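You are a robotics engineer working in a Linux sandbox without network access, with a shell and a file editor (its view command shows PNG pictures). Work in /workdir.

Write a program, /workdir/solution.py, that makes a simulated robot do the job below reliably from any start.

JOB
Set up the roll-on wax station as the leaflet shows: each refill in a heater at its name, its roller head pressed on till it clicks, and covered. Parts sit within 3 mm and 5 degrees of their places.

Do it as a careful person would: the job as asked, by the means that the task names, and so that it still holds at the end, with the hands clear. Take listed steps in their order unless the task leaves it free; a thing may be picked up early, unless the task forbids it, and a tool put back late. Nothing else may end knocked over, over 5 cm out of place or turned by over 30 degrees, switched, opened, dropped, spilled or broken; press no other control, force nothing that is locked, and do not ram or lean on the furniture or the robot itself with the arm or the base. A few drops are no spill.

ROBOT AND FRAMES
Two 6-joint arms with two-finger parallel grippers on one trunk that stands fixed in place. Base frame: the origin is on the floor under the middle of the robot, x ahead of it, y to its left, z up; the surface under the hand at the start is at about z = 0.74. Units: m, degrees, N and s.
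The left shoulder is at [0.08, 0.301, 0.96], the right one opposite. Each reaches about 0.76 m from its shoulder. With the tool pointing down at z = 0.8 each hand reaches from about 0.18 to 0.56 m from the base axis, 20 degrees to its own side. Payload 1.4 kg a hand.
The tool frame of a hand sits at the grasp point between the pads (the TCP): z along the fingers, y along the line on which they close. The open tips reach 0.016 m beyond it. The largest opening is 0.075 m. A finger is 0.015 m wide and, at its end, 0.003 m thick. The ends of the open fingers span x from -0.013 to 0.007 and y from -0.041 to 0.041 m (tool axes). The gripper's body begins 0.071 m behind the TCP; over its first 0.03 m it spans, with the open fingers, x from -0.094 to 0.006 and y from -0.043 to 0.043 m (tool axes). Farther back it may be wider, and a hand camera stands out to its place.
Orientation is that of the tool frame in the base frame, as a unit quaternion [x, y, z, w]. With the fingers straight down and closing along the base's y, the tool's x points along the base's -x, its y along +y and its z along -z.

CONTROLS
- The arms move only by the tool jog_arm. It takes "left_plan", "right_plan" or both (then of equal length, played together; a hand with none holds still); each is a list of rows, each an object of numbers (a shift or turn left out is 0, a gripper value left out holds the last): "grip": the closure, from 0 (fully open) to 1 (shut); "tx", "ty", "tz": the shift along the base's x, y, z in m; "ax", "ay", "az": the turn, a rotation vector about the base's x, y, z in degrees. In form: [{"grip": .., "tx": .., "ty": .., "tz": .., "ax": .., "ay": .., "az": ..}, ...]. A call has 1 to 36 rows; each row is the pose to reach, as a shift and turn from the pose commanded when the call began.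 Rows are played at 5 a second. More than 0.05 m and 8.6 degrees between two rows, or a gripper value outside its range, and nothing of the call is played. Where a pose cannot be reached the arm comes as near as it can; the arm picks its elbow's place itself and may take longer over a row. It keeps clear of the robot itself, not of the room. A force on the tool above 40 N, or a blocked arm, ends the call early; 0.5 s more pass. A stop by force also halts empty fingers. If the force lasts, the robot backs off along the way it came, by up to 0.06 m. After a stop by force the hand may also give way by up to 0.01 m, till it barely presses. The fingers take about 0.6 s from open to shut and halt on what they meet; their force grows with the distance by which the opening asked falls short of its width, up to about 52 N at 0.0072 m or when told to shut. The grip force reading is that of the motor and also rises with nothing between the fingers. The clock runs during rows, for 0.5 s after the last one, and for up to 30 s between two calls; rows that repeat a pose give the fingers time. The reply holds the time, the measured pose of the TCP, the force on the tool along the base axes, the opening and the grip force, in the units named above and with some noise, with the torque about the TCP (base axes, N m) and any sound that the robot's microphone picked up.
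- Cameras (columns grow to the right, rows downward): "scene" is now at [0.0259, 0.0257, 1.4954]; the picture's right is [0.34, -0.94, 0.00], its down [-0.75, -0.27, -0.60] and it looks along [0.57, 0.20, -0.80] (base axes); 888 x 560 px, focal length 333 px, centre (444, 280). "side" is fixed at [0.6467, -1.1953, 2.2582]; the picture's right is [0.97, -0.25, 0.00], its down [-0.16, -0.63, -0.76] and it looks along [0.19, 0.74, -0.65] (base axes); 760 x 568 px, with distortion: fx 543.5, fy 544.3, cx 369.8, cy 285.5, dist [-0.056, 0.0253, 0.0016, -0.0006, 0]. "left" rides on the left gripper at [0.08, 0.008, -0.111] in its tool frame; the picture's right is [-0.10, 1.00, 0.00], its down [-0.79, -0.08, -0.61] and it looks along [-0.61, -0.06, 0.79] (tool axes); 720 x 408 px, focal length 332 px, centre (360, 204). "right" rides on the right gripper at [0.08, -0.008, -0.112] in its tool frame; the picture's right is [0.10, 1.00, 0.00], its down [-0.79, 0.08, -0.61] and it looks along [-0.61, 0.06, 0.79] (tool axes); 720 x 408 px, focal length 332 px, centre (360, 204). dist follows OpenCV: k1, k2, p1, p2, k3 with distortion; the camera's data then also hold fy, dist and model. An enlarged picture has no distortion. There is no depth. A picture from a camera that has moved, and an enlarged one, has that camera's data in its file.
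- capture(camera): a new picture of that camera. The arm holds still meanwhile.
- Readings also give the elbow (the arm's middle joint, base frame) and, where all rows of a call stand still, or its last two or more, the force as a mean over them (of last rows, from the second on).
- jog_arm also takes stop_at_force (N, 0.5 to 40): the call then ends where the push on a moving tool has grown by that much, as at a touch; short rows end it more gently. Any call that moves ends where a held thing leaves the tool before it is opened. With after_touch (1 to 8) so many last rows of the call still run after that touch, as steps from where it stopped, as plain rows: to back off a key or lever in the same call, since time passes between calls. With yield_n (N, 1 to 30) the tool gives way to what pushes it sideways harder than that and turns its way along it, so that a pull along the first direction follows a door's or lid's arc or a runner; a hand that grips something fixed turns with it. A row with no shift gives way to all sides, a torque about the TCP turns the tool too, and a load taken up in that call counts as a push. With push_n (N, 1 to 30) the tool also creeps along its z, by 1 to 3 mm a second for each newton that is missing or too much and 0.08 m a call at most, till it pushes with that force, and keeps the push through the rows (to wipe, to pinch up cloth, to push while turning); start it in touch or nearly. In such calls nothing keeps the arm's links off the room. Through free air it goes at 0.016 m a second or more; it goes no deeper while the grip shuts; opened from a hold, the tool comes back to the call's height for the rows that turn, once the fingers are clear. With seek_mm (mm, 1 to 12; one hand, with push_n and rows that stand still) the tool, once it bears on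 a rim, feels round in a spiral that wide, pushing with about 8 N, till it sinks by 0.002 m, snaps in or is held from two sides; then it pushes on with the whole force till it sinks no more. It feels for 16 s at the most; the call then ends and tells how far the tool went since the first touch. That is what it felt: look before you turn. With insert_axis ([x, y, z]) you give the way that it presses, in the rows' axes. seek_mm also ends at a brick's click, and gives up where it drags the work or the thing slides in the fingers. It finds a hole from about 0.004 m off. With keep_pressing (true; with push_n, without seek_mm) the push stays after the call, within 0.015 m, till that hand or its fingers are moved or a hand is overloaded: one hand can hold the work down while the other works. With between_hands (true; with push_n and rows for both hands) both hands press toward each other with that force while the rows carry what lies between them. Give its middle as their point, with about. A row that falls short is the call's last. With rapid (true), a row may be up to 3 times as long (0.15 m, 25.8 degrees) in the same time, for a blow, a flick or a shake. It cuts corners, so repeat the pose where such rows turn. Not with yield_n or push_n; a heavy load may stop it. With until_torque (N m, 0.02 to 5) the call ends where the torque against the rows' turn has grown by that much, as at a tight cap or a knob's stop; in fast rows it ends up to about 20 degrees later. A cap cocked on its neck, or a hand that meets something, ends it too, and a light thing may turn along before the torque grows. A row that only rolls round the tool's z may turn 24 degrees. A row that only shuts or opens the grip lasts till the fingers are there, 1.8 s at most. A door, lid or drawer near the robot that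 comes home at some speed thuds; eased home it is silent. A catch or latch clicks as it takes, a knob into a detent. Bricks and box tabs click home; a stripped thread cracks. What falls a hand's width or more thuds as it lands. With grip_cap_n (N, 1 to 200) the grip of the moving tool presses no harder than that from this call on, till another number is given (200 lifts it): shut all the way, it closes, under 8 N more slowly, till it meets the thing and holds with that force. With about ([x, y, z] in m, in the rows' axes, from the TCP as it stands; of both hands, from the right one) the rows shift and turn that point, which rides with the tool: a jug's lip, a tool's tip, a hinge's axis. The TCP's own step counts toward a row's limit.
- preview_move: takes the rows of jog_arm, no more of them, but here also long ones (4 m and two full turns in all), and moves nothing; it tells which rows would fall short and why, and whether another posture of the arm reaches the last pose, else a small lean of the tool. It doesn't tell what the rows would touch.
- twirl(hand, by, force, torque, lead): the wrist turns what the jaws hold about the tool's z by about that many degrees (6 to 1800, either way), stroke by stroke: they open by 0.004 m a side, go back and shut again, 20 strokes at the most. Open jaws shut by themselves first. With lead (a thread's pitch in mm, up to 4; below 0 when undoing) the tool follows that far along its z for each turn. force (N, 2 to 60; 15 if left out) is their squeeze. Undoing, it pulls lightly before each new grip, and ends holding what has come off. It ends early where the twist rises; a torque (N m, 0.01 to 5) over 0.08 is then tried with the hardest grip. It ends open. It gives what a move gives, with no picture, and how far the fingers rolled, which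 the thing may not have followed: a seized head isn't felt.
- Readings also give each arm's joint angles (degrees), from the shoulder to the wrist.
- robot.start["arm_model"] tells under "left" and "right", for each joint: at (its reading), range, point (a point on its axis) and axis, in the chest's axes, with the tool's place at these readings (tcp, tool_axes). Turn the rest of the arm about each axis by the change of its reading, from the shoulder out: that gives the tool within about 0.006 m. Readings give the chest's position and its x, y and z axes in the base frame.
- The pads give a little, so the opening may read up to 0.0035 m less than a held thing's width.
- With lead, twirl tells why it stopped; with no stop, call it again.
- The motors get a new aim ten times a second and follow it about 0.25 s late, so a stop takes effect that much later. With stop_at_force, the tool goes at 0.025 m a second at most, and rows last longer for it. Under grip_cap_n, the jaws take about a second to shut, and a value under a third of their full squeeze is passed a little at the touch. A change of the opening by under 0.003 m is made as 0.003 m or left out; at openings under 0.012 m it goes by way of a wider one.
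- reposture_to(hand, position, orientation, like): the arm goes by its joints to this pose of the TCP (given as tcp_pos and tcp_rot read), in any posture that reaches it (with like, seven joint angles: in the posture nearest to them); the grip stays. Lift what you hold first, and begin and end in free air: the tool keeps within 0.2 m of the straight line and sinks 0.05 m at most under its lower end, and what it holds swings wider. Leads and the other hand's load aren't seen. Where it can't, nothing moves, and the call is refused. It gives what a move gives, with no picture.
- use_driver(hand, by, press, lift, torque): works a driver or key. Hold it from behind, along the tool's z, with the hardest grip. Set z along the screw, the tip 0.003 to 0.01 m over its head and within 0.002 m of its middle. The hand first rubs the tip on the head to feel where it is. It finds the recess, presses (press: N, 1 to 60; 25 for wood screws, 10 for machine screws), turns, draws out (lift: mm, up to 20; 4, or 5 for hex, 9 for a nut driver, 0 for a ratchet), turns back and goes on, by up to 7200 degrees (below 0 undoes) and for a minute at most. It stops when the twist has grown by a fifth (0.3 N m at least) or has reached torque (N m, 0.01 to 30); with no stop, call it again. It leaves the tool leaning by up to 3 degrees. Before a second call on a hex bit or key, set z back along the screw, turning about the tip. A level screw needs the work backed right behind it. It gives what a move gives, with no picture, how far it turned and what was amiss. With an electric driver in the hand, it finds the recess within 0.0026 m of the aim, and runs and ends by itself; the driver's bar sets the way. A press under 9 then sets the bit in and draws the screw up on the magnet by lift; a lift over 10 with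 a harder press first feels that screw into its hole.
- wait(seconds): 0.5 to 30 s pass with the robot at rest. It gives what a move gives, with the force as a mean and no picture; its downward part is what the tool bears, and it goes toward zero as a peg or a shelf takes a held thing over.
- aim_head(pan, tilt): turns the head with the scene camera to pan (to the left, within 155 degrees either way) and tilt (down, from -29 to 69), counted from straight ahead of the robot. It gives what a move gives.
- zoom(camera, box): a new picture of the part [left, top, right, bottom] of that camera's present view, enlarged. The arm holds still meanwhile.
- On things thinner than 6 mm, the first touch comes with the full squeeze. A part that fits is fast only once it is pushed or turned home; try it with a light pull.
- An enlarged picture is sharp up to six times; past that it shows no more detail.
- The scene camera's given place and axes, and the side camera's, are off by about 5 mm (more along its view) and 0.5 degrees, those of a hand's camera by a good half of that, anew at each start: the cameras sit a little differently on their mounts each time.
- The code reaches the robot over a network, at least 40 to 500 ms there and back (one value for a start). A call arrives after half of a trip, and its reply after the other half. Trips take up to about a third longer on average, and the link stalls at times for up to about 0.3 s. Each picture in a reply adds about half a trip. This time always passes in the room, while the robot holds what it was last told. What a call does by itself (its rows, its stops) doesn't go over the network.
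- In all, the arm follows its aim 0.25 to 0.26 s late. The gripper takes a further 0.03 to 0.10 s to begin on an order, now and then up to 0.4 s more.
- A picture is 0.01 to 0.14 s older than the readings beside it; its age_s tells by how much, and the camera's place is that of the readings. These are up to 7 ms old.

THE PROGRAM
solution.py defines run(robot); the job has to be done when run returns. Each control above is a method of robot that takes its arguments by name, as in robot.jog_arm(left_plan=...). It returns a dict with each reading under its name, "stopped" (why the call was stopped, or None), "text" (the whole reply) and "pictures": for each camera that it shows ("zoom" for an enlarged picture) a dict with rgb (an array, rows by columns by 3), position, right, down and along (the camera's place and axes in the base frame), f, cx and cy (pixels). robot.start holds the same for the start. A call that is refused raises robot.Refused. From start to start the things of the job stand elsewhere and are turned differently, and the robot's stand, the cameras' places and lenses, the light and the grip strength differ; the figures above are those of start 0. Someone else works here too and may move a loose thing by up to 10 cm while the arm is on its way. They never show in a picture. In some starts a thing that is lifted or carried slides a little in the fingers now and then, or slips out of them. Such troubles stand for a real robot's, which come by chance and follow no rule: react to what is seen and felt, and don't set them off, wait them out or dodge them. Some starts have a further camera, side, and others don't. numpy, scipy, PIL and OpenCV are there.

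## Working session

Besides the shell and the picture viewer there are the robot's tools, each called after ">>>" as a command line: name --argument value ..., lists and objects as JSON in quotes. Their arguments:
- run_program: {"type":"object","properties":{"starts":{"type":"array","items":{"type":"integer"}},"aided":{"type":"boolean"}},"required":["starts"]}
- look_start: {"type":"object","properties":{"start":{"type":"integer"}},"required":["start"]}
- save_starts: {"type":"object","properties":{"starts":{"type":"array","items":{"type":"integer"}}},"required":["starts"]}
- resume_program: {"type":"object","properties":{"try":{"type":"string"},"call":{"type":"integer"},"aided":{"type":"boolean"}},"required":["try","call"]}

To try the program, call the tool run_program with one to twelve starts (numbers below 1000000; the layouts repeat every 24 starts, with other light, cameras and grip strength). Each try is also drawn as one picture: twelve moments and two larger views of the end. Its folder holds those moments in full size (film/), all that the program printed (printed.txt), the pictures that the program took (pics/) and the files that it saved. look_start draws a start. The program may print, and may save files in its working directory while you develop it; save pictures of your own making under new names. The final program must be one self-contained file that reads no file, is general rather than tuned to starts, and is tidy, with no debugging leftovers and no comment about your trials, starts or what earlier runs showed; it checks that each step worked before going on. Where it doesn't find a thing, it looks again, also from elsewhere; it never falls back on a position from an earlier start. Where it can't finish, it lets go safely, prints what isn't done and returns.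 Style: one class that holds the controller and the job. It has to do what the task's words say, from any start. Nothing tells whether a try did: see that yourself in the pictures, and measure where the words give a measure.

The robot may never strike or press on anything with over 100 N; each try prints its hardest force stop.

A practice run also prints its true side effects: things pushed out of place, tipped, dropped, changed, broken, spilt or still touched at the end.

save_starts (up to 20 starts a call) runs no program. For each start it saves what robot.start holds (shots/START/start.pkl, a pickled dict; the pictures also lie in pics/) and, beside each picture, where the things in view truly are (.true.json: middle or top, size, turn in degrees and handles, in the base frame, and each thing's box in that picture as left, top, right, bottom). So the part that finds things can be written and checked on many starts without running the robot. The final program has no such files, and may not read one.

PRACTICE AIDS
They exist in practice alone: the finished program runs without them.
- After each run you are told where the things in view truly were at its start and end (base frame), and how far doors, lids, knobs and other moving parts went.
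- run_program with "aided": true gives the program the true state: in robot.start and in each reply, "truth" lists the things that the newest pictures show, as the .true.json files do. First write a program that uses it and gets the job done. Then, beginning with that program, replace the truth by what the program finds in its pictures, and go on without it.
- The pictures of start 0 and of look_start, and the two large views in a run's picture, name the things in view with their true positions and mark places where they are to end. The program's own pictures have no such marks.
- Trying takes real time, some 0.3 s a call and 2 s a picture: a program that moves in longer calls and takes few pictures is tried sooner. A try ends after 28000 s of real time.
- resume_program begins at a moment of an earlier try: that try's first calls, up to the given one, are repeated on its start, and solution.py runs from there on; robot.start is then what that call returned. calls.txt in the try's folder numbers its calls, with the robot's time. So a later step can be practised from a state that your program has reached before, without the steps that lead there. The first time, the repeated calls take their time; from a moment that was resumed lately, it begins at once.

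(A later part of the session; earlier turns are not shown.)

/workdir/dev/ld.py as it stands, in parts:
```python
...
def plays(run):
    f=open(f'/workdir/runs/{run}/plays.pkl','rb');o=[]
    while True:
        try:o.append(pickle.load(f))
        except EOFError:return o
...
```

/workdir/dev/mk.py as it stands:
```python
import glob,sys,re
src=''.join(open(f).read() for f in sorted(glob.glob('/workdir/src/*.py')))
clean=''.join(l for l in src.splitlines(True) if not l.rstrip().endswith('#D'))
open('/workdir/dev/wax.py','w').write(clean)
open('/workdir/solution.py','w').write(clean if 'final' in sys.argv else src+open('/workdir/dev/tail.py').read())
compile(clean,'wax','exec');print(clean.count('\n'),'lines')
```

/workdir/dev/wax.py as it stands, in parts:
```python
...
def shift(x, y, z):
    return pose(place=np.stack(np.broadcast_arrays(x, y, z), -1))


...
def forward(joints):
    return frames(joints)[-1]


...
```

```bash
cd /workdir/src; cat h_job.py i_insert.py j_run.py
```

```text
    # Handling

    def go_above(self, arm, tools, **options):
        """Travels to the first of these poses that can be reached with room to spare."""
        self.park(self.other(arm))
        if arm.adrift:
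            self.park(arm)
            with suppress(Setback):
                self.anchor(arm)
        joints, margin = self.solve(arm, np.array(tools))
        gaps = self.clearance(arm, joints, options.get("opening") or arm.opening, self.obstacles()).min(1)
        usable = np.flatnonzero((margin > radians(1)) & (gaps > 0))
        for choice in sorted(usable, key=lambda each: gaps[each] < 0.008):
            path = self.route(arm, joints[choice])
            if path is not None:
                return self.follow(arm, path, **options)
        raise Setback(f"the {arm.name} arm finds no free way")

    def watch(self, arm, *things):
        """Looks from where the hand is, and makes sure that it has its hold and that none of these things has gone."""
        hold = arm.load and inv(PADS) @ arm.load.local
        picture = self.track(self.photograph(arm))
        if arm.load and norm(untwist(hold @ inv(arm.load.local) @ PADS) / np.repeat([0.012, radians(25)], 3)) > 1:
            arm.misses += 2
            raise Setback(f"the {arm.load.kind} has slid in the fingers")
        for thing in things:
            if thing.lost:
                raise Setback(f"the {thing.kind} is not where it was")
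        return picture

    def oversee(self, arm, part):
        """Looks at a part near this arm's hand from the other one, which is parked in view of the dock."""
        if part is arm.load:
            self.loosen(part, self.wobble(part, arm, (0.4, 0.1, 0.4), (0.2, 1.5, 0.2)))
        return self.track(self.photograph(self.other(arm), part))

    def pick(self, step):
        arm, part = step.arm, step.part
        tool, opening = self.where(part) @ step.grasp, min(step.width + 0.018, OPENING)
        back = unit(UP - tool[:3, 2])
        self.go_above(arm, [pose(place=way * far) @ tool for far in (0.07, 0.05, 0.09) for way in (back, UP)],
                      opening=OPENING, grip_cap_n=200)
        self.loosen(part, self.wobble(part, None, (1.5, 1.5, 0.5), (1, 1, 2)))
        picture = self.watch(arm, part)
        self.reconsider(picture, part)
        self.glide(arm, [shift(0, 0, 0.022) @ self.where(part) @ step.grasp], opening=opening)
        part.lost = part not in picture.seen
        self.watch(arm, part)
        tool = self.where(part) @ step.grasp
        self.settle(arm, shift(0, 0, 0.022) @ tool, (2, 2, 8))
        self.glide(arm, [tool], step=0.007)
        self.watch(arm, part)
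        self.settle(arm, self.where(part) @ step.grasp, (2.5, 2.5, 1.5))
        self.grip(arm, 0, look_up(GRIPS, part.kind)[1])
        astray = untwist(inv(self.where(arm)) @ self.where(part) @ step.grasp)
        self.note("grasp", astray[:3] / MM, np.degrees(astray[3:]), arm.opening / MM)  #D
        if abs(arm.opening + 0.0015 - step.width) > 0.005:
            part.lost = True
            raise Setback(f"the fingers did not close on the {part.kind}")
        self.put(part, arm, twist(astray * [1, 0, 1, 0, 1, 0]) @ inv(step.grasp))
        self.loosen(part, self.wobble(part, arm, (1.5, 0.6, 1.5), (1, 1.2, 1)))
        arm.load, arm.held_width, arm.misses = part, arm.opening, 0
        self.lift_clear(arm)
        self.watch(arm)

    def let_go(self, arm):
        """Takes the push off the hand, opens the fingers and draws them up clear of what they held."""
        clear = 0.05
        if arm.load:
            part = self.unload(arm)
            fingers = apply(self.where(arm), hand_balls(0)[:20, :3])
            clear = apply(part.local, part.shape.corners)[:, 2].max() - fingers[:, 2].min() + 0.03
        eased = arm.joints + np.clip(arm.command - arm.joints, -1.5 * FRICTION, 1.5 * FRICTION)
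        self.play(arm, [eased] * 2, opening=arm.opening + 0.016)
        self.lift(arm, clear)

    def set_down(self, step):
        arm, part = step.arm, step.part
        place = step.place @ step.flip
        self.go_above(arm, [shift(0, 0, far) @ place @ inv(part.local) for far in (0.05, 0.035)])
        self.watch(arm)
        tool = shift(0, 0, -MM) @ place @ inv(part.local)
        self.glide(arm, [shift(0, 0, 0.012) @ tool])
        self.glide(arm, [tool], step=0.005)
        self.settle(arm, tool, (9, 9, 3), tries=1)
        self.let_go(arm)
        self.forget(part)
        self.search([part.kind], place[:3, 3])

    def bear(self, arm, tools, forces, point):
        """Leads the tool through these poses; the soft joints turn their head start into the forces at its point."""
        joints = self.solve(arm, tools)[0]
        links = frames(joints)
        give = 1 / STIFFNESS + arm.error[6:12]
        path = joints + give * torques(links, links[-1][..., :3, :] @ np.r_[point, 1], forces)
        return self.follow(arm, path[1:], path[0])

    def insert(self, step, seat):
        """Leads the held part to its seat, trying corner after corner, and lets it go there."""
        arm, part, how = step.arm, step.part, seat.how

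        def tools(poses):
            return self.where(seat.parent) @ seat.local @ poses @ step.flip @ inv(part.local)

        def upright(height):
            return tools(shift(0, 0, np.array(height) * MM))

        self.go_above(arm, upright(how.depth + np.array([35, 25, 18])))
        self.watch(arm, seat.parent)
        self.oversee(arm, part)
        self.foot("hover", part, seat, step)  #D
        ways, tried = [entry(seat.parent.kind, corner) for corner in CORNERS], np.zeros(len(CORNERS))
        for _ in range(3):
            boxes = self.obstacles([seat.parent])
            costs = tried + [self.strain(arm, tools(way.poses), arm.opening, boxes, True).max() for way in ways]
            if np.isinf(costs.min()):
                raise Setback(f"there is no room to lead the {part.kind} in")
            way = ways[costs.argmin()]
            tried[costs.argmin()] += 1.5
            self.glide(arm, [tools(shift(0, 0, 2 * MM) @ way.poses[0])])
            self.watch(arm, seat.parent)
            self.oversee(arm, part)
            self.settle(arm, tools(way.poses[0]), (1.2, 1.2, 5), part.local[:3, 3])
            self.foot(f"ready {costs} {way.poses[0][:2, 2] * 57}", part, seat, step)  #D
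            self.bear(arm, tools(way.poses), way.forces @ self.where(seat.parent)[:3, :3].T, part.local[:3, 3])
            if how.push:
                forces = np.interp(np.arange(12), [0, 5, 8, 11], [2, how.push, how.push, 2])
                self.bear(arm, upright([0] * 12), np.outer(-forces, UP), part.local[:3, 3])
            self.foot("blind", part, seat, step)  #D
            if seat.parent.parent:
                self.covariance += self.tipping(seat.parent)
            self.watch(arm)
            self.oversee(arm, part)
            self.foot("straight", part, seat, step)  #D
            if self.astray(part, seat)[2] < how.entered:
                break
            self.lift(arm, (how.depth + 16 - self.astray(part, seat)[2]) * MM)
            self.straighten()
            self.oversee(arm, part)
        else:
            raise Setback(f"the {part.kind} does not go in")
        if not how.push:
            self.glide(arm, [upright(how.drop - 2)], step=0.008)
            self.foot("down", part, seat, step)  #D
        self.let_go(arm)

    def astray(self, part, seat):
        """How far the part's middle is from where it belongs, in mm along the seat's axes."""
        place = inv(self.where(seat.parent) @ seat.local) @ self.where(part)
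        return (apply(place, part.shape.middle[None])[0] - part.shape.middle) / MM

    def upright_pose(self, head):
        """The pose of a head that may be cocked, set upright about the top of its roller."""
        top = shift(0, 0, 0.029)
        return pose((self.where(head.parent) @ head.home)[:3, :3], (self.where(head) @ top)[:3, 3]) @ inv(top)

    def best_pressings(self, head):
        """For both arms, the cost of each way to press on the head, its force and the direction of that."""
        place = self.upright_pose(head)
        tools = place @ pressings()
        directions = unit(np.clip(pressings()[:, :3, 2] * (0.2, 0.2, 0), -0.1, 0.1) - UP) @ place[:3, :3].T
        forces = np.array([strength(self.solve(arm, tools)[0], FINGERTIP, directions) for arm in self.arms])
        costs = [self.strain(arm, tools, ASTRIDE, self.obstacles([head]))
                 + self.strain(arm, shift(0, 0, 0.015) @ tools, ASTRIDE, []) for arm in self.arms]
        costs += 0.5 * np.maximum(FIRM_PUSH - forces, 0) + 2 * np.arccos(-tools[:, 2, 2].clip(-1, 1)) ** 2
        return costs + 3 * tools[:, 2, 1] ** 2, np.minimum(forces, FIRM_PUSH), directions

    def press(self, head, seat):
        """Presses a head that sits on the neck with the fingertips, ever harder till it clicks or they slide."""
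        costs, forces, directions = self.best_pressings(head)
        costs += seat.pressed
        hand, way = np.unravel_index(costs.argmin(), costs.shape)
        if np.isinf(costs.min()):
            raise Setback(f"no hand gets at the {head.kind}")
        arm, pressing = self.arms[hand], pressings()[way]
        self.note("pressing", arm.name, costs.min(), forces[hand, way], np.degrees(np.arccos(-pressing[2, 2])), np.degrees(np.arcsin(pressing[2, 1])))  #D
        seat.pressed = seat.pressed + np.outer([each is arm for each in self.arms],
                                               np.exp(-(offset(pressings(), pressing) ** 2).sum(1) / 0.03))

        def tool(height):
            return shift(0, 0, height * MM) @ self.upright_pose(head) @ pressing

        def push(first, last):
            each = np.linspace(first, last, 4)[[0, 1, 2, 3, 3, 3]]
            self.bear(arm, np.array([tool(-1)] * 6), np.outer(each, directions[way]), FINGERTIP)
            self.note("   push %.0f" % last, (inv(tool(0)) @ self.where(arm))[:3, 3] / MM, np.degrees(arm.command - arm.joints), arm.opening / MM, self.truth_of(head))  #D

        self.go_above(arm, [tool(far) for far in (35, 25, 15)], opening=ASTRIDE, grip_cap_n=200)
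        self.watch(arm, head)
        self.glide(arm, [tool(8)])
        self.watch(arm, head)
        self.settle(arm, tool(6), (1.2, 1.2, 4), FINGERTIP)
        self.note("   ready", (inv(tool(0)) @ self.where(arm))[:3, 3] / MM)  #D
        self.glide(arm, [tool(-1)], step=0.003)
        force = 0
        while force < forces[hand, way] and (force < 12 or not self.clicked):
            last, force = force, min(force + 4, forces[hand, way])
            push(last, force)
            if norm((inv(tool(0)) @ self.where(arm))[:3, 3] * (1, 1, 0.6)) > 0.0095:
                break
        push(force, 0)
        self.lift(arm, 0.04)
    # The job

    def seat_in(self, bay):
        """The next place to fill in a bay, or None if it is full."""
        stack = self.stacks[bay]
        if len(stack) == len(STACKS[bay]):
            return None
        kind = STACKS[bay][len(stack)]
        parent, spot = (stack[-1], (0, 0)) if stack else (self.find("dock")[0], (BAYS[bay] * MM, 6 * MM))
        how = look_up(FITS, parent.kind)
        seat = self.seats.setdefault((bay, kind), Record(bay=bay, kind=kind, how=how, local=shift(*spot, how.seat * MM),
                                                         penalty=0, pressed=0, detours=0, setbacks=0))
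        seat.parent = parent
        return seat

    def open_seat(self):
        """The next place to fill: layer by layer and the far bay first, unless the near bay's part would bar it."""
        bays = sorted(range(3), key=lambda each: -self.find("dock")[0].local[0, 0] * BAYS[each])
        seat, far = self.seat_in(min(bays, key=lambda each: len(self.stacks[each]))), self.seat_in(bays[0])
        if far and seat.bay == bays[-1]:
            home = self.where(seat.parent) @ seat.local
            boxes = [(home @ frame, half) for frame, half in SHAPES[KINDS[seat.kind][0]].boxes]
            if self.last_grasps(far, boxes).min() > self.last_grasps(far).min() + 3:
                return far
        return seat

    def inspect(self, thing, arm=None, wanted=lambda: True):
        """Looks closely at a thing, from up to three sides till it is as wanted. Tells whether it was seen."""
        middle, earlier, seen = apply(self.where(thing), thing.shape.middle[None])[0], [], False
        arm = arm or self.arms[int(middle[1] < 0)]
        self.park(self.other(arm))
        for slant in (45, 30, 45):
            if any(self.aim(arm, middle, reach + norm(thing.shape.half), earlier, slant) for reach in (0.24, 0.32)):
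                self.track(self.photograph(arm))
                seen |= thing in self.track(self.photograph(arm, thing)).seen
                if seen and wanted():
                    break
        thing.lost = not seen
        return seen

    def sits(self, part, seat, arm, height):
        """Looks whether a part that no hand touches is over its seat, and less than that height above it."""
        def as_wanted():
            astray = self.astray(part, seat)
            self.note("   sits?", astray, np.degrees(part.local[:2, 2]), self.truth_of(part))  #D
            return norm(astray[:2]) < 5 and -4 < astray[2] < height and norm(part.local[:2, 2]) < radians(8)

        self.loosen(part, self.wobble(part, part, (1, 1, 3), 2))
        return (part in self.oversee(arm, part).seen and as_wanted()
                or self.inspect(part, arm, as_wanted) and as_wanted())

    def confirm(self, part, seat, arm, flip=np.eye(4)):
        """Makes sure that a part that has left the hand is home, and presses a head; else it counts as loose again."""
        part.home = seat.local @ flip
        self.straighten()
        self.put(part, seat.parent, part.home @ shift(0, 0, 0.003 * ("head" in part.kind)))
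        done = self.sits(part, seat, arm, seat.how.placed)
        if done and "head" in part.kind:
            for _ in range(3):
                try:
                    self.press(part, seat)
                except Setback:
                    self.note("PRESS TROUBLE", sys.exc_info()[1], loud=True)  #D
                    self.recover()
                done = self.clicked or self.sits(part, seat, arm, 0.7)
                if done or part.lost:
                    break
        if not done:
            self.detach(part)
            raise Setback(f"the {part.kind} does not sit in its place")
        part.lost = False
        self.stacks[seat.bay].append(part)

    def refresh(self):
        """Finds again what was not where it had been."""
        dock = self.find("dock")[0]
        self.straighten()
        if any(thing.lost for thing in sum(self.stacks, [dock])) and not self.inspect(dock):
            self.follow_dock(dock)
        for stack in self.stacks:
            while stack and stack[-1].lost and not self.inspect(stack[-1]):
                self.detach(stack.pop())
            for part in stack:
                part.lost = False
        for thing in list(self.things):
            if thing.lost and thing.parent is None and thing in self.things:
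                self.forget(thing)
                self.search([thing.kind] * (thing.kind not in FITTINGS), thing.local[:3, 3])

    def advance(self, seat):
        """Takes one part one step toward the seat."""
        self.clicked = False
        if not self.at_hand(seat.kind):
            if seat.setbacks % 2 == 0:
                self.things.append(self.new_thing(seat.kind))
                return self.confirm(self.things[-1], seat, self.arms[0])
            self.search([seat.kind])
            if not self.at_hand(seat.kind):
                raise Setback(f"no {seat.kind} is to be found")
        step = self.plan(self.at_hand(seat.kind), seat)
        alike = np.outer([arm is step.arm for arm in self.arms], np.exp(-grasp_distances(seat.kind, step.grasp) ** 2))
        try:
            if not step.arm.load:
                self.pick(step)
        except Setback:
            step.part.penalty = step.part.penalty + alike
            raise
        if not step.final:
            seat.detours += 1
            return self.set_down(step)
        seat.penalty = seat.penalty + alike + alike[:, grasps(seat.kind).twins]
        step.arm.misses += 1
        try:
            self.insert(step, seat)
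        except Setback as trouble:
            self.note("TROUBLE", trouble, loud=True)  #D
            if self.clicked and step.arm.load:
                self.let_go(step.arm)
            if step.arm.load or norm(self.astray(step.part, seat)[:2]) > 15:
                raise trouble
            self.recover()
        self.confirm(step.part, seat, step.arm, step.flip)

    def at_hand(self, kind):
        """The part that a hand holds, or else the loose parts of this kind."""
        return [arm.load for arm in self.arms if arm.load] or [part for part in self.find(kind) if not part.parent]

    def recover(self):
        """Brings the hands clear after a setback."""
        self.searching = False
        for arm in self.arms:
            with suppress(Setback):
                if arm.load:
                    self.lift_clear(arm)
                elif abs(arm.joints - arm.rest).max() > radians(6):
                    self.let_go(arm)

    def put_away(self, arm):
        """Sets down what the hand holds, wherever there is room."""
        part = arm.load
        if part:
            places = self.stagings(part)[0]
            costs = self.table_grasps(part, places)
            step = len(places) and self.cheapest(part, self.first_grasps(part), costs, places, False)
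            if not step or np.isinf(step.cost):
                raise Setback(f"there is no room to set the {part.kind} down")
            self.set_down(step)

    def assemble(self):
        """Fills seat after seat, and looks the stacks over at the end."""
        checked = False
        for _ in range(MOST_STEPS):
            seat = None
            try:
                self.refresh()
                seat = self.open_seat()
                if not any(arm.load and not (seat and arm.load.kind == seat.kind) for arm in self.arms):
                    if seat:
                        checked = False
                        self.advance(seat)
                    elif checked:
                        return
                    else:
                        checked = all([self.inspect(stack[-1]) for stack in self.stacks])
                else:
                    self.put_away(self.arms[self.arms[0].load is None])
            except Setback as trouble:
                self.note("SETBACK", trouble, loud=True)  #D
                self.recover()
                if seat:
                    seat.setbacks += 1
                    if seat.setbacks > MOST_SETBACKS:
                        raise
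        raise Setback("too many steps went wrong")

    def run(self):
        try:
            self.survey()
            self.assemble()
        except Setback as trouble:
            print(f"Stopped, since {trouble}.")
        for arm in self.arms:
            for action in (self.put_away, self.park):
                with suppress(Setback):
                    action(arm)
        for stack, kinds in zip(self.stacks, STACKS):
            if len(stack) < len(kinds):
                print(f"Not done at the {kinds[1].split()[0]} bay: {', '.join(kinds[len(stack):])}.")


def run(robot):
    WaxStation(robot).run()
```

```bash
cd /workdir; cat dev/drops.py; cat dev/tail.py; cat dev/resume.txt; cat dev/moved.py; cat dev/ld.py; cat dev/tries.py
```

```text
{50:[('cover',.5,'insert'),('refill',.5,'insert'),('head',.4,'insert')],
 56:[('cover',.75,'insert'),('sleeve',.75,'insert')],
 58:[('head',.8,'insert'),('refill',.75,'insert'),('cover',.3,'insert')]}


# ---- development harness
import pickle, time, traceback, os, sys
np.set_printoptions(precision=1, suppress=True, linewidth=220)
def _kind(n):
    for k in ('dock','sleeve','cover','board','leaflet'):
        if k in n and 'gift' not in n: return k
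    for k in ('wide','medium','narrow'):
        if k in n: return k+' head'
    if 'refill' in n: return n.split()[0]+' refill'
DROPS=[]
if os.path.exists('/workdir/dev/drops.py') and 'start' in os.getcwd(): DROPS=eval(open('/workdir/dev/drops.py').read()).get(int(os.getcwd().split('start')[-1].split('_')[0]),[])
class Dev(WaxStation):
    calls=0;clock=0;last=None;log=None
    def note(self,*a,loud=False):
        line='[%d %.0fs] '%(self.calls,self.clock)+' '.join('%.1f'%x if isinstance(x,float) else str(x) for x in a)
        if loud or not Dev.log: print(line,flush=True)
        if Dev.log: Dev.log.write(line+'\n');Dev.log.flush()
    def call(self,control,**k):
        r=super().call(control,**k);self.calls+=1;self.clock=r.get('clock',0)
        if r['stopped']: self.note('STOP',r['stopped'][:110],loud=True)
        snd=[l for l in r['text'].split('\n') if any(w in l for w in('sound','click','thud','short','heard'))]
        if snd: self.note('TEXT',snd,{k:v for k,v in r.items() if 'heard' in k})
        return r
    def play(self,arm,commands,opening=None,**o):
        who=[f.name for f in traceback.extract_stack(limit=5)]
        if arm.load and 'go_above' in who and len(commands)>8:
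            hit=[x for x in DROPS if x[0] in arm.load.kind and x[2] in who]
            if hit:
                DROPS.remove(hit[0]);n=max(1,int(len(commands)*hit[0][1]));self.note('PRACTICE DROP',hit[0],loud=True)
                super().play(arm,commands[:n],opening=arm.opening+.012);super().play(arm,[arm.command]*3,opening=0)
        return super().play(arm,commands,opening,**o)
    def played(self,arm,path,r):
        n=arm.name
        if Dev.log: pickle.dump(dict(n=self.calls,arm=n,path=path,q=arm.joints,load=arm.load and arm.load.kind,F=r[n+'_ft_force'],T=r[n+'_torque'],mean=r.get(n+'_mean force'),stopped=r['stopped'],who=[f.name for f in traceback.extract_stack(limit=6)][:-2],t=r['clock']),open('plays.pkl','ab'))
    def photograph(self,arm,thing=None):
        self.flush();p=super().photograph(arm,thing);self.calls+=1;p.n=self.calls;p.data=self.robot.picture;p.tried=[];p.fits=[];self.last=p
        if Dev.log: self.save('pic',dict(data=p.data,arm=arm.name,neutral=p.neutral,truth=self.robot.truth_now))
        return p
    def fit(self,picture,thing,slack=0,leeway=None):
        f=super().fit(picture,thing,slack,leeway)
        if f and leeway is None: picture.tried.append((thing,f))
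        return f
    def accept(self,picture,thing,fit):
        super().accept(picture,thing,fit);picture.fits.append((thing,fit))
    def flush(self):
        p=self.last;self.last=None
        if p is None or not Dev.log: return
        os.makedirs('ov',exist_ok=True);cv2.imwrite('ov/%04d.jpg'%p.n,self.overlay(p)[...,::-1])
        Dev.log.write('      pic %d %s: '%(p.n,p.arm.name)+'; '.join('%s%s %.2f/%.2f/%.1f'%('+' if any(f is g for _,g in p.fits) else '',t.kind[:4],f.support,f.shown,f.surprise) for t,f in p.tried+[x for x in p.fits if not any(x[1] is y[1] for y in p.tried)] if f.shown>.25)+'\n')
        pickle.dump(dict(n=p.n,arm=p.arm.name,q=p.state[0],cmd=p.state[1],load=p.state[2],mount=p.arm.mount,truth=p.state[3],fits=[(t.kind,f.view,f.doubt,f.support,f.shown,held) for (t,f),held in zip(p.fits,[t.kind==p.state[2] for t,f in p.fits])]),open('fits.pkl','ab'))
    def overlay(self,p):
        im=p.data['rgb'].copy();ok=[t for t,f in p.fits]
        for t,f in p.fits+list({id(t):(t,f) for t,f in p.tried if not any(t is u for u in ok)}.values()):
            good=any(t is u for u in ok)
            for q,e in zip(f.pixels,f.each): cv2.circle(im,(int(q[0]*16),int(q[1]*16)),9,((0,255,0) if good else (255,255,0)) if e>.5 else (255,0,0),-1,cv2.LINE_AA,4)
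            if not good: cv2.putText(im,'%s %.2f %.2f %.1f'%(t.kind[:6],f.support,f.shown,f.surprise),tuple(f.pixels.mean(0).astype(int).tolist()),0,.4,(255,255,0))
        return im
    def truth_of(self,part):
        c=apply(self.where(part),part.shape.middle[None])[0];T=[t for t in self.robot.truth_now if _kind(t['name'])==part.kind]
        if not T: return ''
        t=min(T,key=lambda t:norm(c-t['centre']));return 'T%s y%.0f t%.0f'%(t['centre'],t['yaw'],t['tilt'])
    def foot(self,tag,part,seat,step):
        f=untwist(inv(self.where(seat.parent)@seat.local)@self.where(part)@step.flip);arm=step.arm
        self.note('  ',tag,f[:3]/MM,np.degrees(f[3:]),'lag',np.degrees(arm.command-arm.joints),self.truth_of(part))
    def survey(self):
        super().survey();self.note('survey: missing',[k for k in KINDS if self.missing(k)],'cpu',time.process_time())
    def save(self,folder='st',extra=None):
        if not Dev.log: return
        if extra: p=self.last;p.state=(p.arm.joints.copy(),p.arm.command.copy(),p.arm.load and p.arm.load.kind,extra['truth'])
        else: self.flush()
        os.makedirs(folder,exist_ok=True);d={k:v for k,v in self.__dict__.items() if k not in('robot','last','run','survey')};d['extra']=extra
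        sh={id(v):k for k,v in SHAPES.items()}
        class P(pickle.Pickler):
            def persistent_id(s,o): return sh.get(id(o))
        P(open(folder+'/%04d.pkl'%self.calls,'wb')).dump(d)
    def restore(self,path):
        class U(pickle.Unpickler):
            def persistent_load(s,k): return SHAPES[k]
        self.__dict__.update(U(open(path,'rb')).load())
    def plan(self,parts,seat):
        self.save();s=super().plan(parts,seat)
        self.note('plan',s.part.kind,np.round(self.where(s.part)[:3,3]*100),'up %.1f'%self.where(s.part)[2,2],s.arm.name,'FINAL' if s.final else 'stage %s'%np.round(s.place[:3,3]*100),'cost %.1f w%.0f'%(s.cost,s.width*1000),
            'tilt pick %.0f put %.0f'%tuple(np.degrees(np.arccos(-np.clip((P@s.grasp)[2,2],-1,1)))*-np.sign((P@s.grasp)[2,0]) for P in(self.where(s.part),s.place@s.flip)));return s
class Tap:
    def __init__(s,r): s.r=r;s.start=r.start;s.Refused=r.Refused;s.truth_now=[]
    def __getattr__(s,k):
        f=getattr(s.r,k)
        def g(**a):
            r=f(**a);s.truth_now=r.get('truth') or s.truth_now
            if r.get('pictures'): s.picture=list(r['pictures'].values())[-1]
            return r
        return g
def run(robot):
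    tap=Tap(robot);Dev.log=open('log.txt','w')
    if robot.start.get('clock',1)>0:
        how=open('/workdir/dev/resume.txt').read().split();d=Dev.__new__(Dev);d.robot=tap;d.restore(how[0]);d.survey=lambda:None;exec(open('/workdir/dev/patch_old.py').read(),globals());patch(d)
        if len(how)>1: d.run=lambda:exec(open(how[1]).read(),dict(globals(),d=d))
    else: d=Dev(tap)
    try: d.run()
    except Exception: d.note(traceback.format_exc(limit=-3)[-400:],loud=True)
    d.flush();d.note('end',[len(s) for s in d.stacks],'cpu',time.process_time(),loud=True)
/workdir/runs/024_start5/st/0512.pkl /workdir/dev/x6.py
exec(open('/workdir/dev/ld.py').read());exec(open('/workdir/dev/patch_old.py').read())
import os,collections,multiprocessing as mp
TUMBLE=int(sys.argv[1])
runs='029_start24 029_start1 029_start26 029_start27 024_start4 029_start29 028_start6 029_start31 028_start8 028_start9 028_start10 028_start11'.split()
def job(run):
    rng=np.random.default_rng(len(run)+int(run.split('start')[1]));out=[];done=set()
    for f in sorted(os.listdir(f'/workdir/runs/{run}/st')):
        d=patch(load(run,int(f[:4])));d.note=lambda *a,**k:0;seat=d.open_seat()
        if not seat or (seat.bay,seat.kind) in done or any(a.load for a in d.arms) or not d.at_hand(seat.kind): continue
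        if TUMBLE and 'sleeve' not in seat.kind and 'refill' not in seat.kind: continue
        done.add((seat.bay,seat.kind));part=d.at_hand(seat.kind)[0];home=part.local;S=part.shape
        for o in d.at_hand(seat.kind)[1:]: d.things.remove(o)
        for k in range(6+6*TUMBLE):
            a=rng.uniform(0,7);c=apply(home,S.middle[None])[0]+rng.uniform(.02 if TUMBLE else .04,.1)*np.array([np.cos(a),np.sin(a),0])
            R=turn(2,rng.uniform(0,7))@turn(0,np.pi/2) if TUMBLE else turn(2,rng.uniform(-.5,.5))@pose(home[:3,:3])
            P=pose(place=c)@R@pose(place=-S.middle);P=shift(0,0,TABLE-apply(P,S.corners)[:,2].min())@P
            if gaps_to(d.floors()[1:],apply(P,S.skin)[None]).min()<0: P=shift(0,0,.008)@P
            if c[0]<.27 or gaps_to(d.obstacles([part]),apply(P,S.skin)[None]).min()<(.002 if TUMBLE else .008): continue
            part.local=P;cost=d.first_grasps(part).min()
            out.append((seat.kind.split()[-1],np.isfinite(cost)))
            if not np.isfinite(cost):
                g=[(round(1000*gaps_to([(d.where(t)@fr,h) for fr,h in t.shape.boxes],apply(P,S.skin)[None]).min()),t.kind) for t in d.things if t is not part and t.kind!='board']
                print(run[9:],seat.kind,np.round(c[:2]*100),'up%.1f'%P[2,2],min(g),flush=True)
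    return out
print(sorted(collections.Counter(sum(mp.Pool(2).map(job,runs,1),[])).items()))
import sys,pickle,time,glob,json;sys.path.insert(0,'/workdir/dev')
exec(open('/workdir/solution.py').read())
from show import mont
def load(run,n=None):
    d=Dev.__new__(Dev);f=sorted(glob.glob(f'/workdir/runs/{run}/st/*.pkl'))[-1] if n is None else f'/workdir/runs/{run}/st/{n:04d}.pkl'
    d.restore(f);d.save=lambda:None;return d

def loadpic(run,n):
    d=Dev.__new__(Dev);d.restore(f'/workdir/runs/{run}/pic/{n:04d}.pkl');e=d.extra;d.save=lambda *a,**k:None
    p=make_picture(e['data']);p.arm=[a for a in d.arms if a.name==e['arm']][0];p.neutral=e['neutral'];p.seen=[];p.thorough=False;p.tried=[];p.fits=[];p.data=e['data'];p.n=n
    d.robot=Record(truth_now=e['truth']);return d,p
def plays(run):
    f=open(f'/workdir/runs/{run}/plays.pkl','rb');o=[]
    while True:
        try:o.append(pickle.load(f))
        except EOFError:return o
kind_of=_kind
def fitlog(run):
    F=[];f=open(f'/workdir/runs/{run}/fits.pkl','rb')
    while True:
        try:F.append(pickle.load(f))
        except EOFError:return F
import sys,re
for run in sys.argv[1:]:
    out=[];cur=None
    for l in open(f'/workdir/runs/{run}/log.txt'):
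        m=re.match(r'\[(\d+) \d+s\] plan (.*?) \[.*(left|right) (FINAL|stage).*cost ([\d.]+) w(\d+) tilt pick (\S+) put (\S+)',l)
        if m:
            k=m[2].split();k=(k[0][:3]+k[1][0].upper()) if len(k)>1 else k[0][:3]
            out.append('%s:%s'%(m[1],k)+('>' if m[4]=='stage' else '(%s%s,%s c%s)'%(m[3][0],m[6],m[8],m[5])))
        m=re.search(r'straight \[(.*?)\].*?(T\[.*, (.*?)\]|$)',l)
        if m: out[-1]+=' %.0f'%float(m[1].split()[2])+('/%s'%m[3][2:] if m[3] else '')
        if 'pressing' in l: out[-1]+=' P'
        if 'snap' in l: out[-1]+='*'
        if 'SETBACK' in l and out: out[-1]+=' !'+l.split('SETBACK')[1].strip()[-14:].replace(' ','_')
    print(run,' | '.join(out));print()
```

```bash
cd /workdir; cp -r src dev/bak/ctx10a; python3 dev/mk.py; cat > dev/drops.py <<'E'
{50:[('refill',.5,'insert'),('head',.4,'insert')],
 56:[('sleeve',.75,'insert')],
 58:[('refill',.75,'insert'),('cover',.3,'insert')]}
E
python3 -c "import ast;ast.parse(open('solution.py').read())"
```

```text
1909 lines
```

>>> run_program --starts '[50,56,58,53,33]' --aided true

```text
start 50: the program ran to its end; ended at 1261 s after 594 calls; force stops 0; side effects: none; picture: runs/032_start50/film.png
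truly, at the start (base frame, m): wax heater dock middle [0.456, 0.041, 0.759], turned 42.0 degrees; heater sleeve middle [0.389, 0.237, 0.798], turned -24.0 degrees; honey wax refill middle [0.566, -0.245, 0.807], turned 81.0 degrees; roller cover middle [0.513, 0.43, 0.76], turned -30.0 degrees; heater sleeve middle [0.288, 0.374, 0.757], turned 116.0 degrees; rose wax refill middle [0.525, -0.32, 0.807], turned -99.0 degrees; roller cover middle [0.393, 0.322, 0.76], turned 127.0 degrees; heater sleeve middle [0.522, 0.237, 0.798], turned -29.0 degrees; aloe wax refill middle [0.468, -0.363, 0.807], turned 165.0 degrees; roller cover middle [0.451, 0.237, 0.76], turned -84.0 degrees; wide roller head middle [0.362, -0.366, 0.759], turned 53.0 degrees; medium roller head middle [0.448, -0.245, 0.759], turned -179.0 degrees; narrow roller head middle [0.347, -0.292, 0.757], turned 172.0 degrees; left wax station board middle [0.491, 0.327, 0.744], turned -84.0 degrees; right wax station board middle [0.47, -0.311, 0.748], turned -99.0 degrees
truly, at the end (base frame, m): wax heater dock middle [0.456, 0.041, 0.759], turned 42.0 degrees; heater sleeve middle [0.516, 0.103, 0.804], turned 42.0 degrees; honey wax refill middle [0.389, -0.01, 0.825], turned 41.0 degrees; roller cover middle [0.516, 0.103, 0.903], turned -137.0 degrees; heater sleeve middle [0.389, -0.01, 0.804], turned -138.0 degrees; rose wax refill middle [0.453, 0.046, 0.825], turned 41.0 degrees; roller cover middle [0.39, -0.01, 0.902], turned 42.0 degrees; heater sleeve middle [0.453, 0.046, 0.804], turned 42.0 degrees; aloe wax refill middle [0.516, 0.104, 0.825], turned -138.0 degrees; roller cover middle [0.454, 0.046, 0.902], turned 41.0 degrees; wide roller head middle [0.389, -0.01, 0.893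], turned -139.0 degrees; medium roller head middle [0.453, 0.046, 0.893], turned 41.0 degrees; narrow roller head middle [0.516, 0.103, 0.894], turned 43.0 degrees; right wax station board middle [0.47, -0.311, 0.748], turned -99.0 degrees; left wax station board middle [0.491, 0.327, 0.744], turned -84.0 degrees
[166 362s] PRACTICE DROP ('refill', 0.5, 'insert')
[168 369s] TROUBLE the aloe refill has slipped from the fingers
[168 369s] SETBACK the aloe refill has slipped from the fingers
[333 719s] PRACTICE DROP ('head', 0.4, 'insert')
[335 728s] TROUBLE the narrow head has slipped from the fingers
[335 728s] SETBACK the narrow head has slipped from the fingers
[594 1261s] end [4, 4, 4] cpu 263.8

start 56: the program ran to its end; ended at 1013 s after 528 calls; force stops 0; side effects: none; picture: runs/032_start56/film.png
truly, at the start (base frame, m): wax heater dock middle [0.504, 0.03, 0.759], turned 95.0 degrees; heater sleeve middle [0.588, 0.424, 0.798], turned -62.0 degrees; honey wax refill middle [0.545, -0.174, 0.807], turned -91.0 degrees; roller cover middle [0.459, 0.409, 0.76], turned -117.0 degrees; heater sleeve middle [0.345, 0.351, 0.795], turned 42.0 degrees; rose wax refill middle [0.544, -0.259, 0.807], turned -91.0 degrees; roller cover middle [0.478, 0.341, 0.76], turned 80.0 degrees; heater sleeve middle [0.473, 0.25, 0.798], turned -143.0 degrees; aloe wax refill middle [0.493, -0.365, 0.807], turned 97.0 degrees; roller cover middle [0.388, 0.201, 0.76], turned 9.0 degrees; wide roller head middle [0.418, -0.282, 0.759], turned 151.0 degrees; medium roller head middle [0.46, -0.18, 0.759], turned 100.0 degrees; narrow roller head middle [0.337, -0.219, 0.751], turned -179.0 degrees; right wax station board middle [0.489, -0.259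, 0.748], turned -91.0 degrees; left wax station board middle [0.483, 0.325, 0.744], turned -87.0 degrees
truly, at the end (base frame, m): wax heater dock middle [0.504, 0.03, 0.759], turned 95.0 degrees; heater sleeve middle [0.49, 0.114, 0.804], turned -85.0 degrees; honey wax refill middle [0.505, -0.054, 0.825], turned -85.0 degrees; roller cover middle [0.499, 0.028, 0.902], turned -85.0 degrees; heater sleeve middle [0.498, 0.029, 0.804], turned -85.0 degrees; rose wax refill middle [0.498, 0.029, 0.825], turned -85.0 degrees; roller cover middle [0.491, 0.113, 0.903], turned -85.0 degrees; heater sleeve middle [0.505, -0.055, 0.804], turned 95.0 degrees; aloe wax refill middle [0.49, 0.113, 0.825], turned 95.0 degrees; roller cover middle [0.504, -0.055, 0.902], turned -85.0 degrees; wide roller head middle [0.505, -0.054, 0.893], turned 95.0 degrees; medium roller head middle [0.498, 0.029, 0.893], turned 95.0 degrees; narrow roller head middle [0.49, 0.113, 0.894], turned 95.0 degrees; left wax station board middle [0.483, 0.325, 0.744], turned -87.0 degrees; right wax station board middle [0.489, -0.259, 0.748], turned -91.0 degrees
[64 159s] PRACTICE DROP ('sleeve', 0.75, 'insert')
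[69 176s] TROUBLE the sleeve has slid in the fingers
[69 176s] SETBACK the sleeve has slid in the fingers
[96 244s] TROUBLE the sleeve has slid in the fingers
[96 244s] SETBACK the sleeve has slid in the fingers
[528 1012s] end [4, 4, 4] cpu 261.3

start 58: the program ran to its end; ended at 2055 s after 767 calls; force stops 0; side effects: wax refill1 on the floor; picture: runs/032_start58/film.png
truly, at the start (base frame, m): wax heater dock middle [0.486, -0.137, 0.759], turned 17.0 degrees; heater sleeve middle [0.63, 0.266, 0.798], turned 156.0 degrees; honey wax refill middle [0.553, -0.337, 0.807], turned 141.0 degrees; roller cover middle [0.488, 0.305, 0.757], turned 132.0 degrees; heater sleeve middle [0.623, 0.202, 0.798], turned 162.0 degrees; rose wax refill middle [0.606, -0.408, 0.807], turned -87.0 degrees; roller cover middle [0.504, 0.187, 0.76], turned -2.0 degrees; heater sleeve middle [0.49, 0.117, 0.798], turned -136.0 degrees; aloe wax refill middle [0.566, -0.435, 0.807], turned 88.0 degrees; roller cover middle [0.409, 0.106, 0.757], turned 44.0 degrees; wide roller head middle [0.426, -0.481, 0.756], turned -138.0 degrees; medium roller head middle [0.496, -0.329, 0.763], turned -87.0 degrees; narrow roller head middle [0.395, -0.405, 0.751], turned 105.0 degrees; right wax station board middle [0.551, -0.411, 0.748], turned -87.0 degrees
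truly, at the end (base frame, m): wax heater dock middle [0.486, -0.136, 0.759], turned 17.0 degrees; heater sleeve middle [0.483, -0.131, 0.804], turned -164.0 degrees; honey wax refill middle [0.553, -0.337, 0.807], turned 141.0 degrees; roller cover middle [0.488, 0.305, 0.757], turned 132.0 degrees; heater sleeve middle [0.403, -0.155, 0.804], turned -163.0 degrees; rose wax refill middle [0.2, 0.095, 0.024], turned -107.0 degrees; roller cover middle [0.504, 0.187, 0.76], turned -2.0 degrees; heater sleeve middle [0.566, -0.107, 0.804], turned -163.0 degrees; aloe wax refill middle [0.566, -0.106, 0.825], turned -163.0 degrees; roller cover middle [0.409, 0.106, 0.757], turned 44.0 degrees; wide roller head middle [0.426, -0.481, 0.756], turned -138.0 degrees; medium roller head middle [0.496, -0.329, 0.763], turned -87.0 degrees; narrow roller head middle [0.395, -0.405, 0.751], turned 105.0 degrees; right wax station board middle [0.551, -0.411, 0.748], turned -87.0 degrees
truly, parts that move: nail bar stool seat turns from 0 (shut) to 360 (open) degrees: 0 at the start, 0 to 0 on the way, 0 at the end
[159 368s] PRACTICE DROP ('refill', 0.75, 'insert')
[161 374s] TROUBLE the aloe refill has slipped from the fingers
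[161 374s] SETBACK the aloe refill has slipped from the fingers
[226 512s] STOP stopped in row 1 (right hand): the held thing left the tool; the commanded pose is now the measured one
[226 512s] TROUBLE the rose refill has slipped from the fingers
[226 512s] SETBACK the rose refill has slipped from the fingers
[353 898s] SETBACK no rose refill is to be found
[366 925s] SETBACK the rose refill does not sit in its place
[490 1281s] SETBACK no rose refill is to be found
[503 1308s] SETBACK the rose refill does not sit in its place
[625 1651s] SETBACK no rose refill is to be found
[638 1678s] SETBACK the rose refill does not sit in its place
[763 2046s] SETBACK no rose refill is to be found
Stopped, since no rose refill is to be found.
Not done at the honey bay: honey refill, wide head, cover.
Not done at the rose bay: rose refill, medium head, cover.
Not done at the aloe bay: narrow head, cover.
[767 2055s] end [1, 1, 2] cpu 508.6

start 53: the program ran to its end; ended at 1022 s after 559 calls; force stops 0; side effects: none; picture: runs/032_start53/film.png
truly, at the start (base frame, m): wax heater dock middle [0.551, -0.092, 0.759], turned -150.0 degrees; heater sleeve middle [0.507, 0.356, 0.798], turned -10.0 degrees; honey wax refill middle [0.609, -0.293, 0.807], turned -89.0 degrees; roller cover middle [0.561, 0.292, 0.76], turned 100.0 degrees; heater sleeve middle [0.581, 0.145, 0.798], turned 104.0 degrees; rose wax refill middle [0.565, -0.349, 0.807], turned 11.0 degrees; roller cover middle [0.492, 0.253, 0.76], turned -8.0 degrees; heater sleeve middle [0.504, 0.111, 0.798], turned 142.0 degrees; aloe wax refill middle [0.611, -0.463, 0.807], turned -89.0 degrees; roller cover middle [0.455, 0.204, 0.757], turned 168.0 degrees; wide roller head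 middle [0.552, -0.435, 0.759], turned 126.0 degrees; medium roller head middle [0.504, -0.295, 0.763], turned -89.0 degrees; narrow roller head middle [0.458, -0.344, 0.759], turned 101.0 degrees; right wax station board middle [0.555, -0.379, 0.748], turned -89.0 degrees; left wax station board middle [0.584, 0.221, 0.744], turned -92.0 degrees
truly, at the end (base frame, m): wax heater dock middle [0.551, -0.092, 0.759], turned -150.0 degrees; heater sleeve middle [0.481, -0.139, 0.804], turned -149.0 degrees; honey wax refill middle [0.627, -0.054, 0.825], turned -149.0 degrees; roller cover middle [0.626, -0.053, 0.902], turned 30.0 degrees; heater sleeve middle [0.555, -0.096, 0.804], turned 30.0 degrees; rose wax refill middle [0.555, -0.095, 0.825], turned 31.0 degrees; roller cover middle [0.555, -0.095, 0.902], turned 31.0 degrees; heater sleeve middle [0.627, -0.054, 0.804], turned 31.0 degrees; aloe wax refill middle [0.482, -0.139, 0.825], turned -149.0 degrees; roller cover middle [0.482, -0.14, 0.902], turned 31.0 degrees; wide roller head middle [0.627, -0.054, 0.893], turned 30.0 degrees; medium roller head middle [0.555, -0.095, 0.893], turned -149.0 degrees; narrow roller head middle [0.482, -0.139, 0.893], turned -150.0 degrees; right wax station board middle [0.555, -0.379, 0.748], turned -89.0 degrees
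truly, parts that move: nail bar stool seat turns from 0 (shut) to 360 (open) degrees: 0 at the start, 0 to 0 on the way, 0 at the end
[114 249s] STOP stopped in row 5 (left hand): the held thing left the tool; the commanded pose is now the measured one
[114 249s] SETBACK the sleeve has slipped from the fingers
[202 410s] SETBACK the rose refill lies otherwise than it seemed
[318 611s] STOP stopped in row 4 (right hand): the held thing left the tool; the commanded pose is now the measured one
[318 611s] PRESS TROUBLE the right arm was stopped in row 4 (right hand): the held thing left the tool; the commanded pose is now the measured one
[326 625s] SETBACK the medium head is not where it was
[559 1022s] end [4, 4, 4] cpu 264.6

start 33: the program ran to its end; ended at 1309 s after 605 calls; force stops 0; side effects: none; picture: runs/032_start33/film.png
truly, at the start (base frame, m): wax heater dock middle [0.536, -0.023, 0.759], turned -171.0 degrees; heater sleeve middle [0.603, 0.405, 0.798], turned -87.0 degrees; honey wax refill middle [0.605, -0.179, 0.807], turned -94.0 degrees; roller cover middle [0.469, 0.456, 0.758], turned -147.0 degrees; heater sleeve middle [0.548, 0.323, 0.798], turned -68.0 degrees; rose wax refill middle [0.555, -0.254, 0.807], turned -6.0 degrees; roller cover middle [0.461, 0.358, 0.76], turned 5.0 degrees; heater sleeve middle [0.456, 0.204, 0.798], turned -94.0 degrees; aloe wax refill middle [0.623, -0.368, 0.807], turned 83.0 degrees; roller cover middle [0.538, 0.244, 0.76], turned -10.0 degrees; wide roller head middle [0.459, -0.345, 0.759], turned -161.0 degrees; medium roller head middle [0.437, -0.181, 0.759], turned -74.0 degrees; narrow roller head middle [0.396, -0.277, 0.751], turned 109.0 degrees; right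 wax station board middle [0.544, -0.26, 0.748], turned -94.0 degrees; left wax station board middle [0.553, 0.317, 0.744], turned -87.0 degrees
truly, at the end (base frame, m): wax heater dock middle [0.536, -0.023, 0.759], turned -171.0 degrees; heater sleeve middle [0.454, -0.042, 0.804], turned -171.0 degrees; honey wax refill middle [0.62, -0.015, 0.825], turned 11.0 degrees; roller cover middle [0.453, -0.042, 0.902], turned 10.0 degrees; heater sleeve middle [0.538, -0.028, 0.804], turned 9.0 degrees; rose wax refill middle [0.537, -0.027, 0.825], turned 9.0 degrees; roller cover middle [0.619, -0.015, 0.902], turned -168.0 degrees; heater sleeve middle [0.62, -0.015, 0.804], turned 10.0 degrees; aloe wax refill middle [0.454, -0.042, 0.825], turned -171.0 degrees; roller cover middle [0.536, -0.028, 0.902], turned 9.0 degrees; wide roller head middle [0.62, -0.015, 0.893], turned 12.0 degrees; medium roller head middle [0.537, -0.027, 0.893], turned -171.0 degrees; narrow roller head middle [0.454, -0.042, 0.893], turned 10.0 degrees; left wax station board middle [0.553, 0.317, 0.744], turned -87.0 degrees; right wax station board middle [0.544, -0.26, 0.748], turned -94.0 degrees
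truly, parts that move: pink mailer front wall turns from 90 (shut) to 0 (open) degrees: 0 at the start, 0 to 0 on the way, 0 at the end; pink mailer left front ear turns from 90 (shut) to 0 (open) degrees: -0 at the start, -0 to -0 on the way, -0 at the end; nail bar stool seat turns from 0 (shut) to 360 (open) degrees: 0 at the start, 0 to 0 on the way, 0 at the end
[69 197s] TROUBLE the sleeve has slid in the fingers
[69 197s] SETBACK the sleeve has slid in the fingers
[333 747s] SETBACK the medium head is not where it was
[490 1065s] TROUBLE the cover has slid in the fingers
[490 1065s] SETBACK the cover has slid in the fingers
[605 1309s] end [4, 4, 4] cpu 301.3
```

```bash
cd /workdir; grep -v "adopt?\|      pic" runs/032_start58/log.txt | awk -F'[][ ]' '/^\[/{n=$2} n>=200 && n<=232' | cut -c1-220; python3 - <<'E'
exec(open('/workdir/dev/ld.py').read())
for p in plays('032_start58'):
    if 214<=p['n']<=227:
        side=1 if p['arm']=='left' else -1
        T=shift(.06,.3*side,.96)@forward(p['path'])
        print(p['n'],p['arm'],p['load'],p['who'][-3:],len(T),np.round(T[0,:3,3]*100),np.round(T[-1,:3,3]*100),'zmax',T[:,2,3].max().round(2),'xmin',T[:,0,3].min().round(2),p['t'])
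E
```

```text
[211 469s] plan rose refill [38. -0. 74.] up 1.0 right FINAL cost 0.3 w25 tilt pick 15 put 15
[214 482s] reconsider rose refill 0.96/0.83 m77 > 0.96/0.83 m77 c0.64 dz1.00
[223 495s] grasp [-1.7  1.1  0.4] [ 0.1 -0.2  0.2] 24.8
[225 497s] regain rose refill 0.74 None None T[0.331, 0.058, 0.772] y-135 t89
[226 512s] STOP stopped in row 1 (right hand): the held thing left the tool; the commanded pose is now the measured one
[226 512s] TEXT ['heard: thud'] {'heard': 'thud'}
[226 512s] TROUBLE the rose refill has slipped from the fingers
[226 512s] SETBACK the rose refill has slipped from the fingers
215 right None ['glide', 'follow', 'play'] 5 [38. -1. 92.] [38. -2. 86.] zmax 0.92 xmin 0.38 486.4
217 right None ['pick', 'settle', 'play'] 2 [38. -2. 86.] [38. -2. 88.] zmax 0.88 xmin 0.38 488.3
218 right None ['glide', 'follow', 'play'] 4 [38. -2. 88.] [38. -2. 84.] zmax 0.88 xmin 0.38 489.7
220 right None ['pick', 'settle', 'play'] 2 [38. -2. 84.] [38. -2. 85.] zmax 0.85 xmin 0.38 491.3
221 right None ['pick', 'settle', 'play'] 2 [38. -2. 85.] [38. -2. 86.] zmax 0.86 xmin 0.38 492.3
222 right None ['pick', 'settle', 'play'] 2 [38. -2. 86.] [38. -2. 86.] zmax 0.86 xmin 0.38 493.3
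223 right None ['pick', 'grip', 'play'] 2 [38. -2. 86.] [38. -2. 86.] zmax 0.86 xmin 0.38 495.2
224 right rose refill ['glide', 'follow', 'play'] 6 [38. -2. 86.] [38. -2. 91.] zmax 0.91 xmin 0.38 497.0
226 right rose refill ['go_above', 'follow', 'play'] 18 [38. -2. 91.] [ 48. -14.  98.] zmax 1.05 xmin 0.38 511.5
227 right None ['recover', 'let_go', 'play'] 3 [38. -2. 91.] [38. -2. 91.] zmax 0.91 xmin 0.38 513.1
```

View /workdir/runs/032_start58/film.png

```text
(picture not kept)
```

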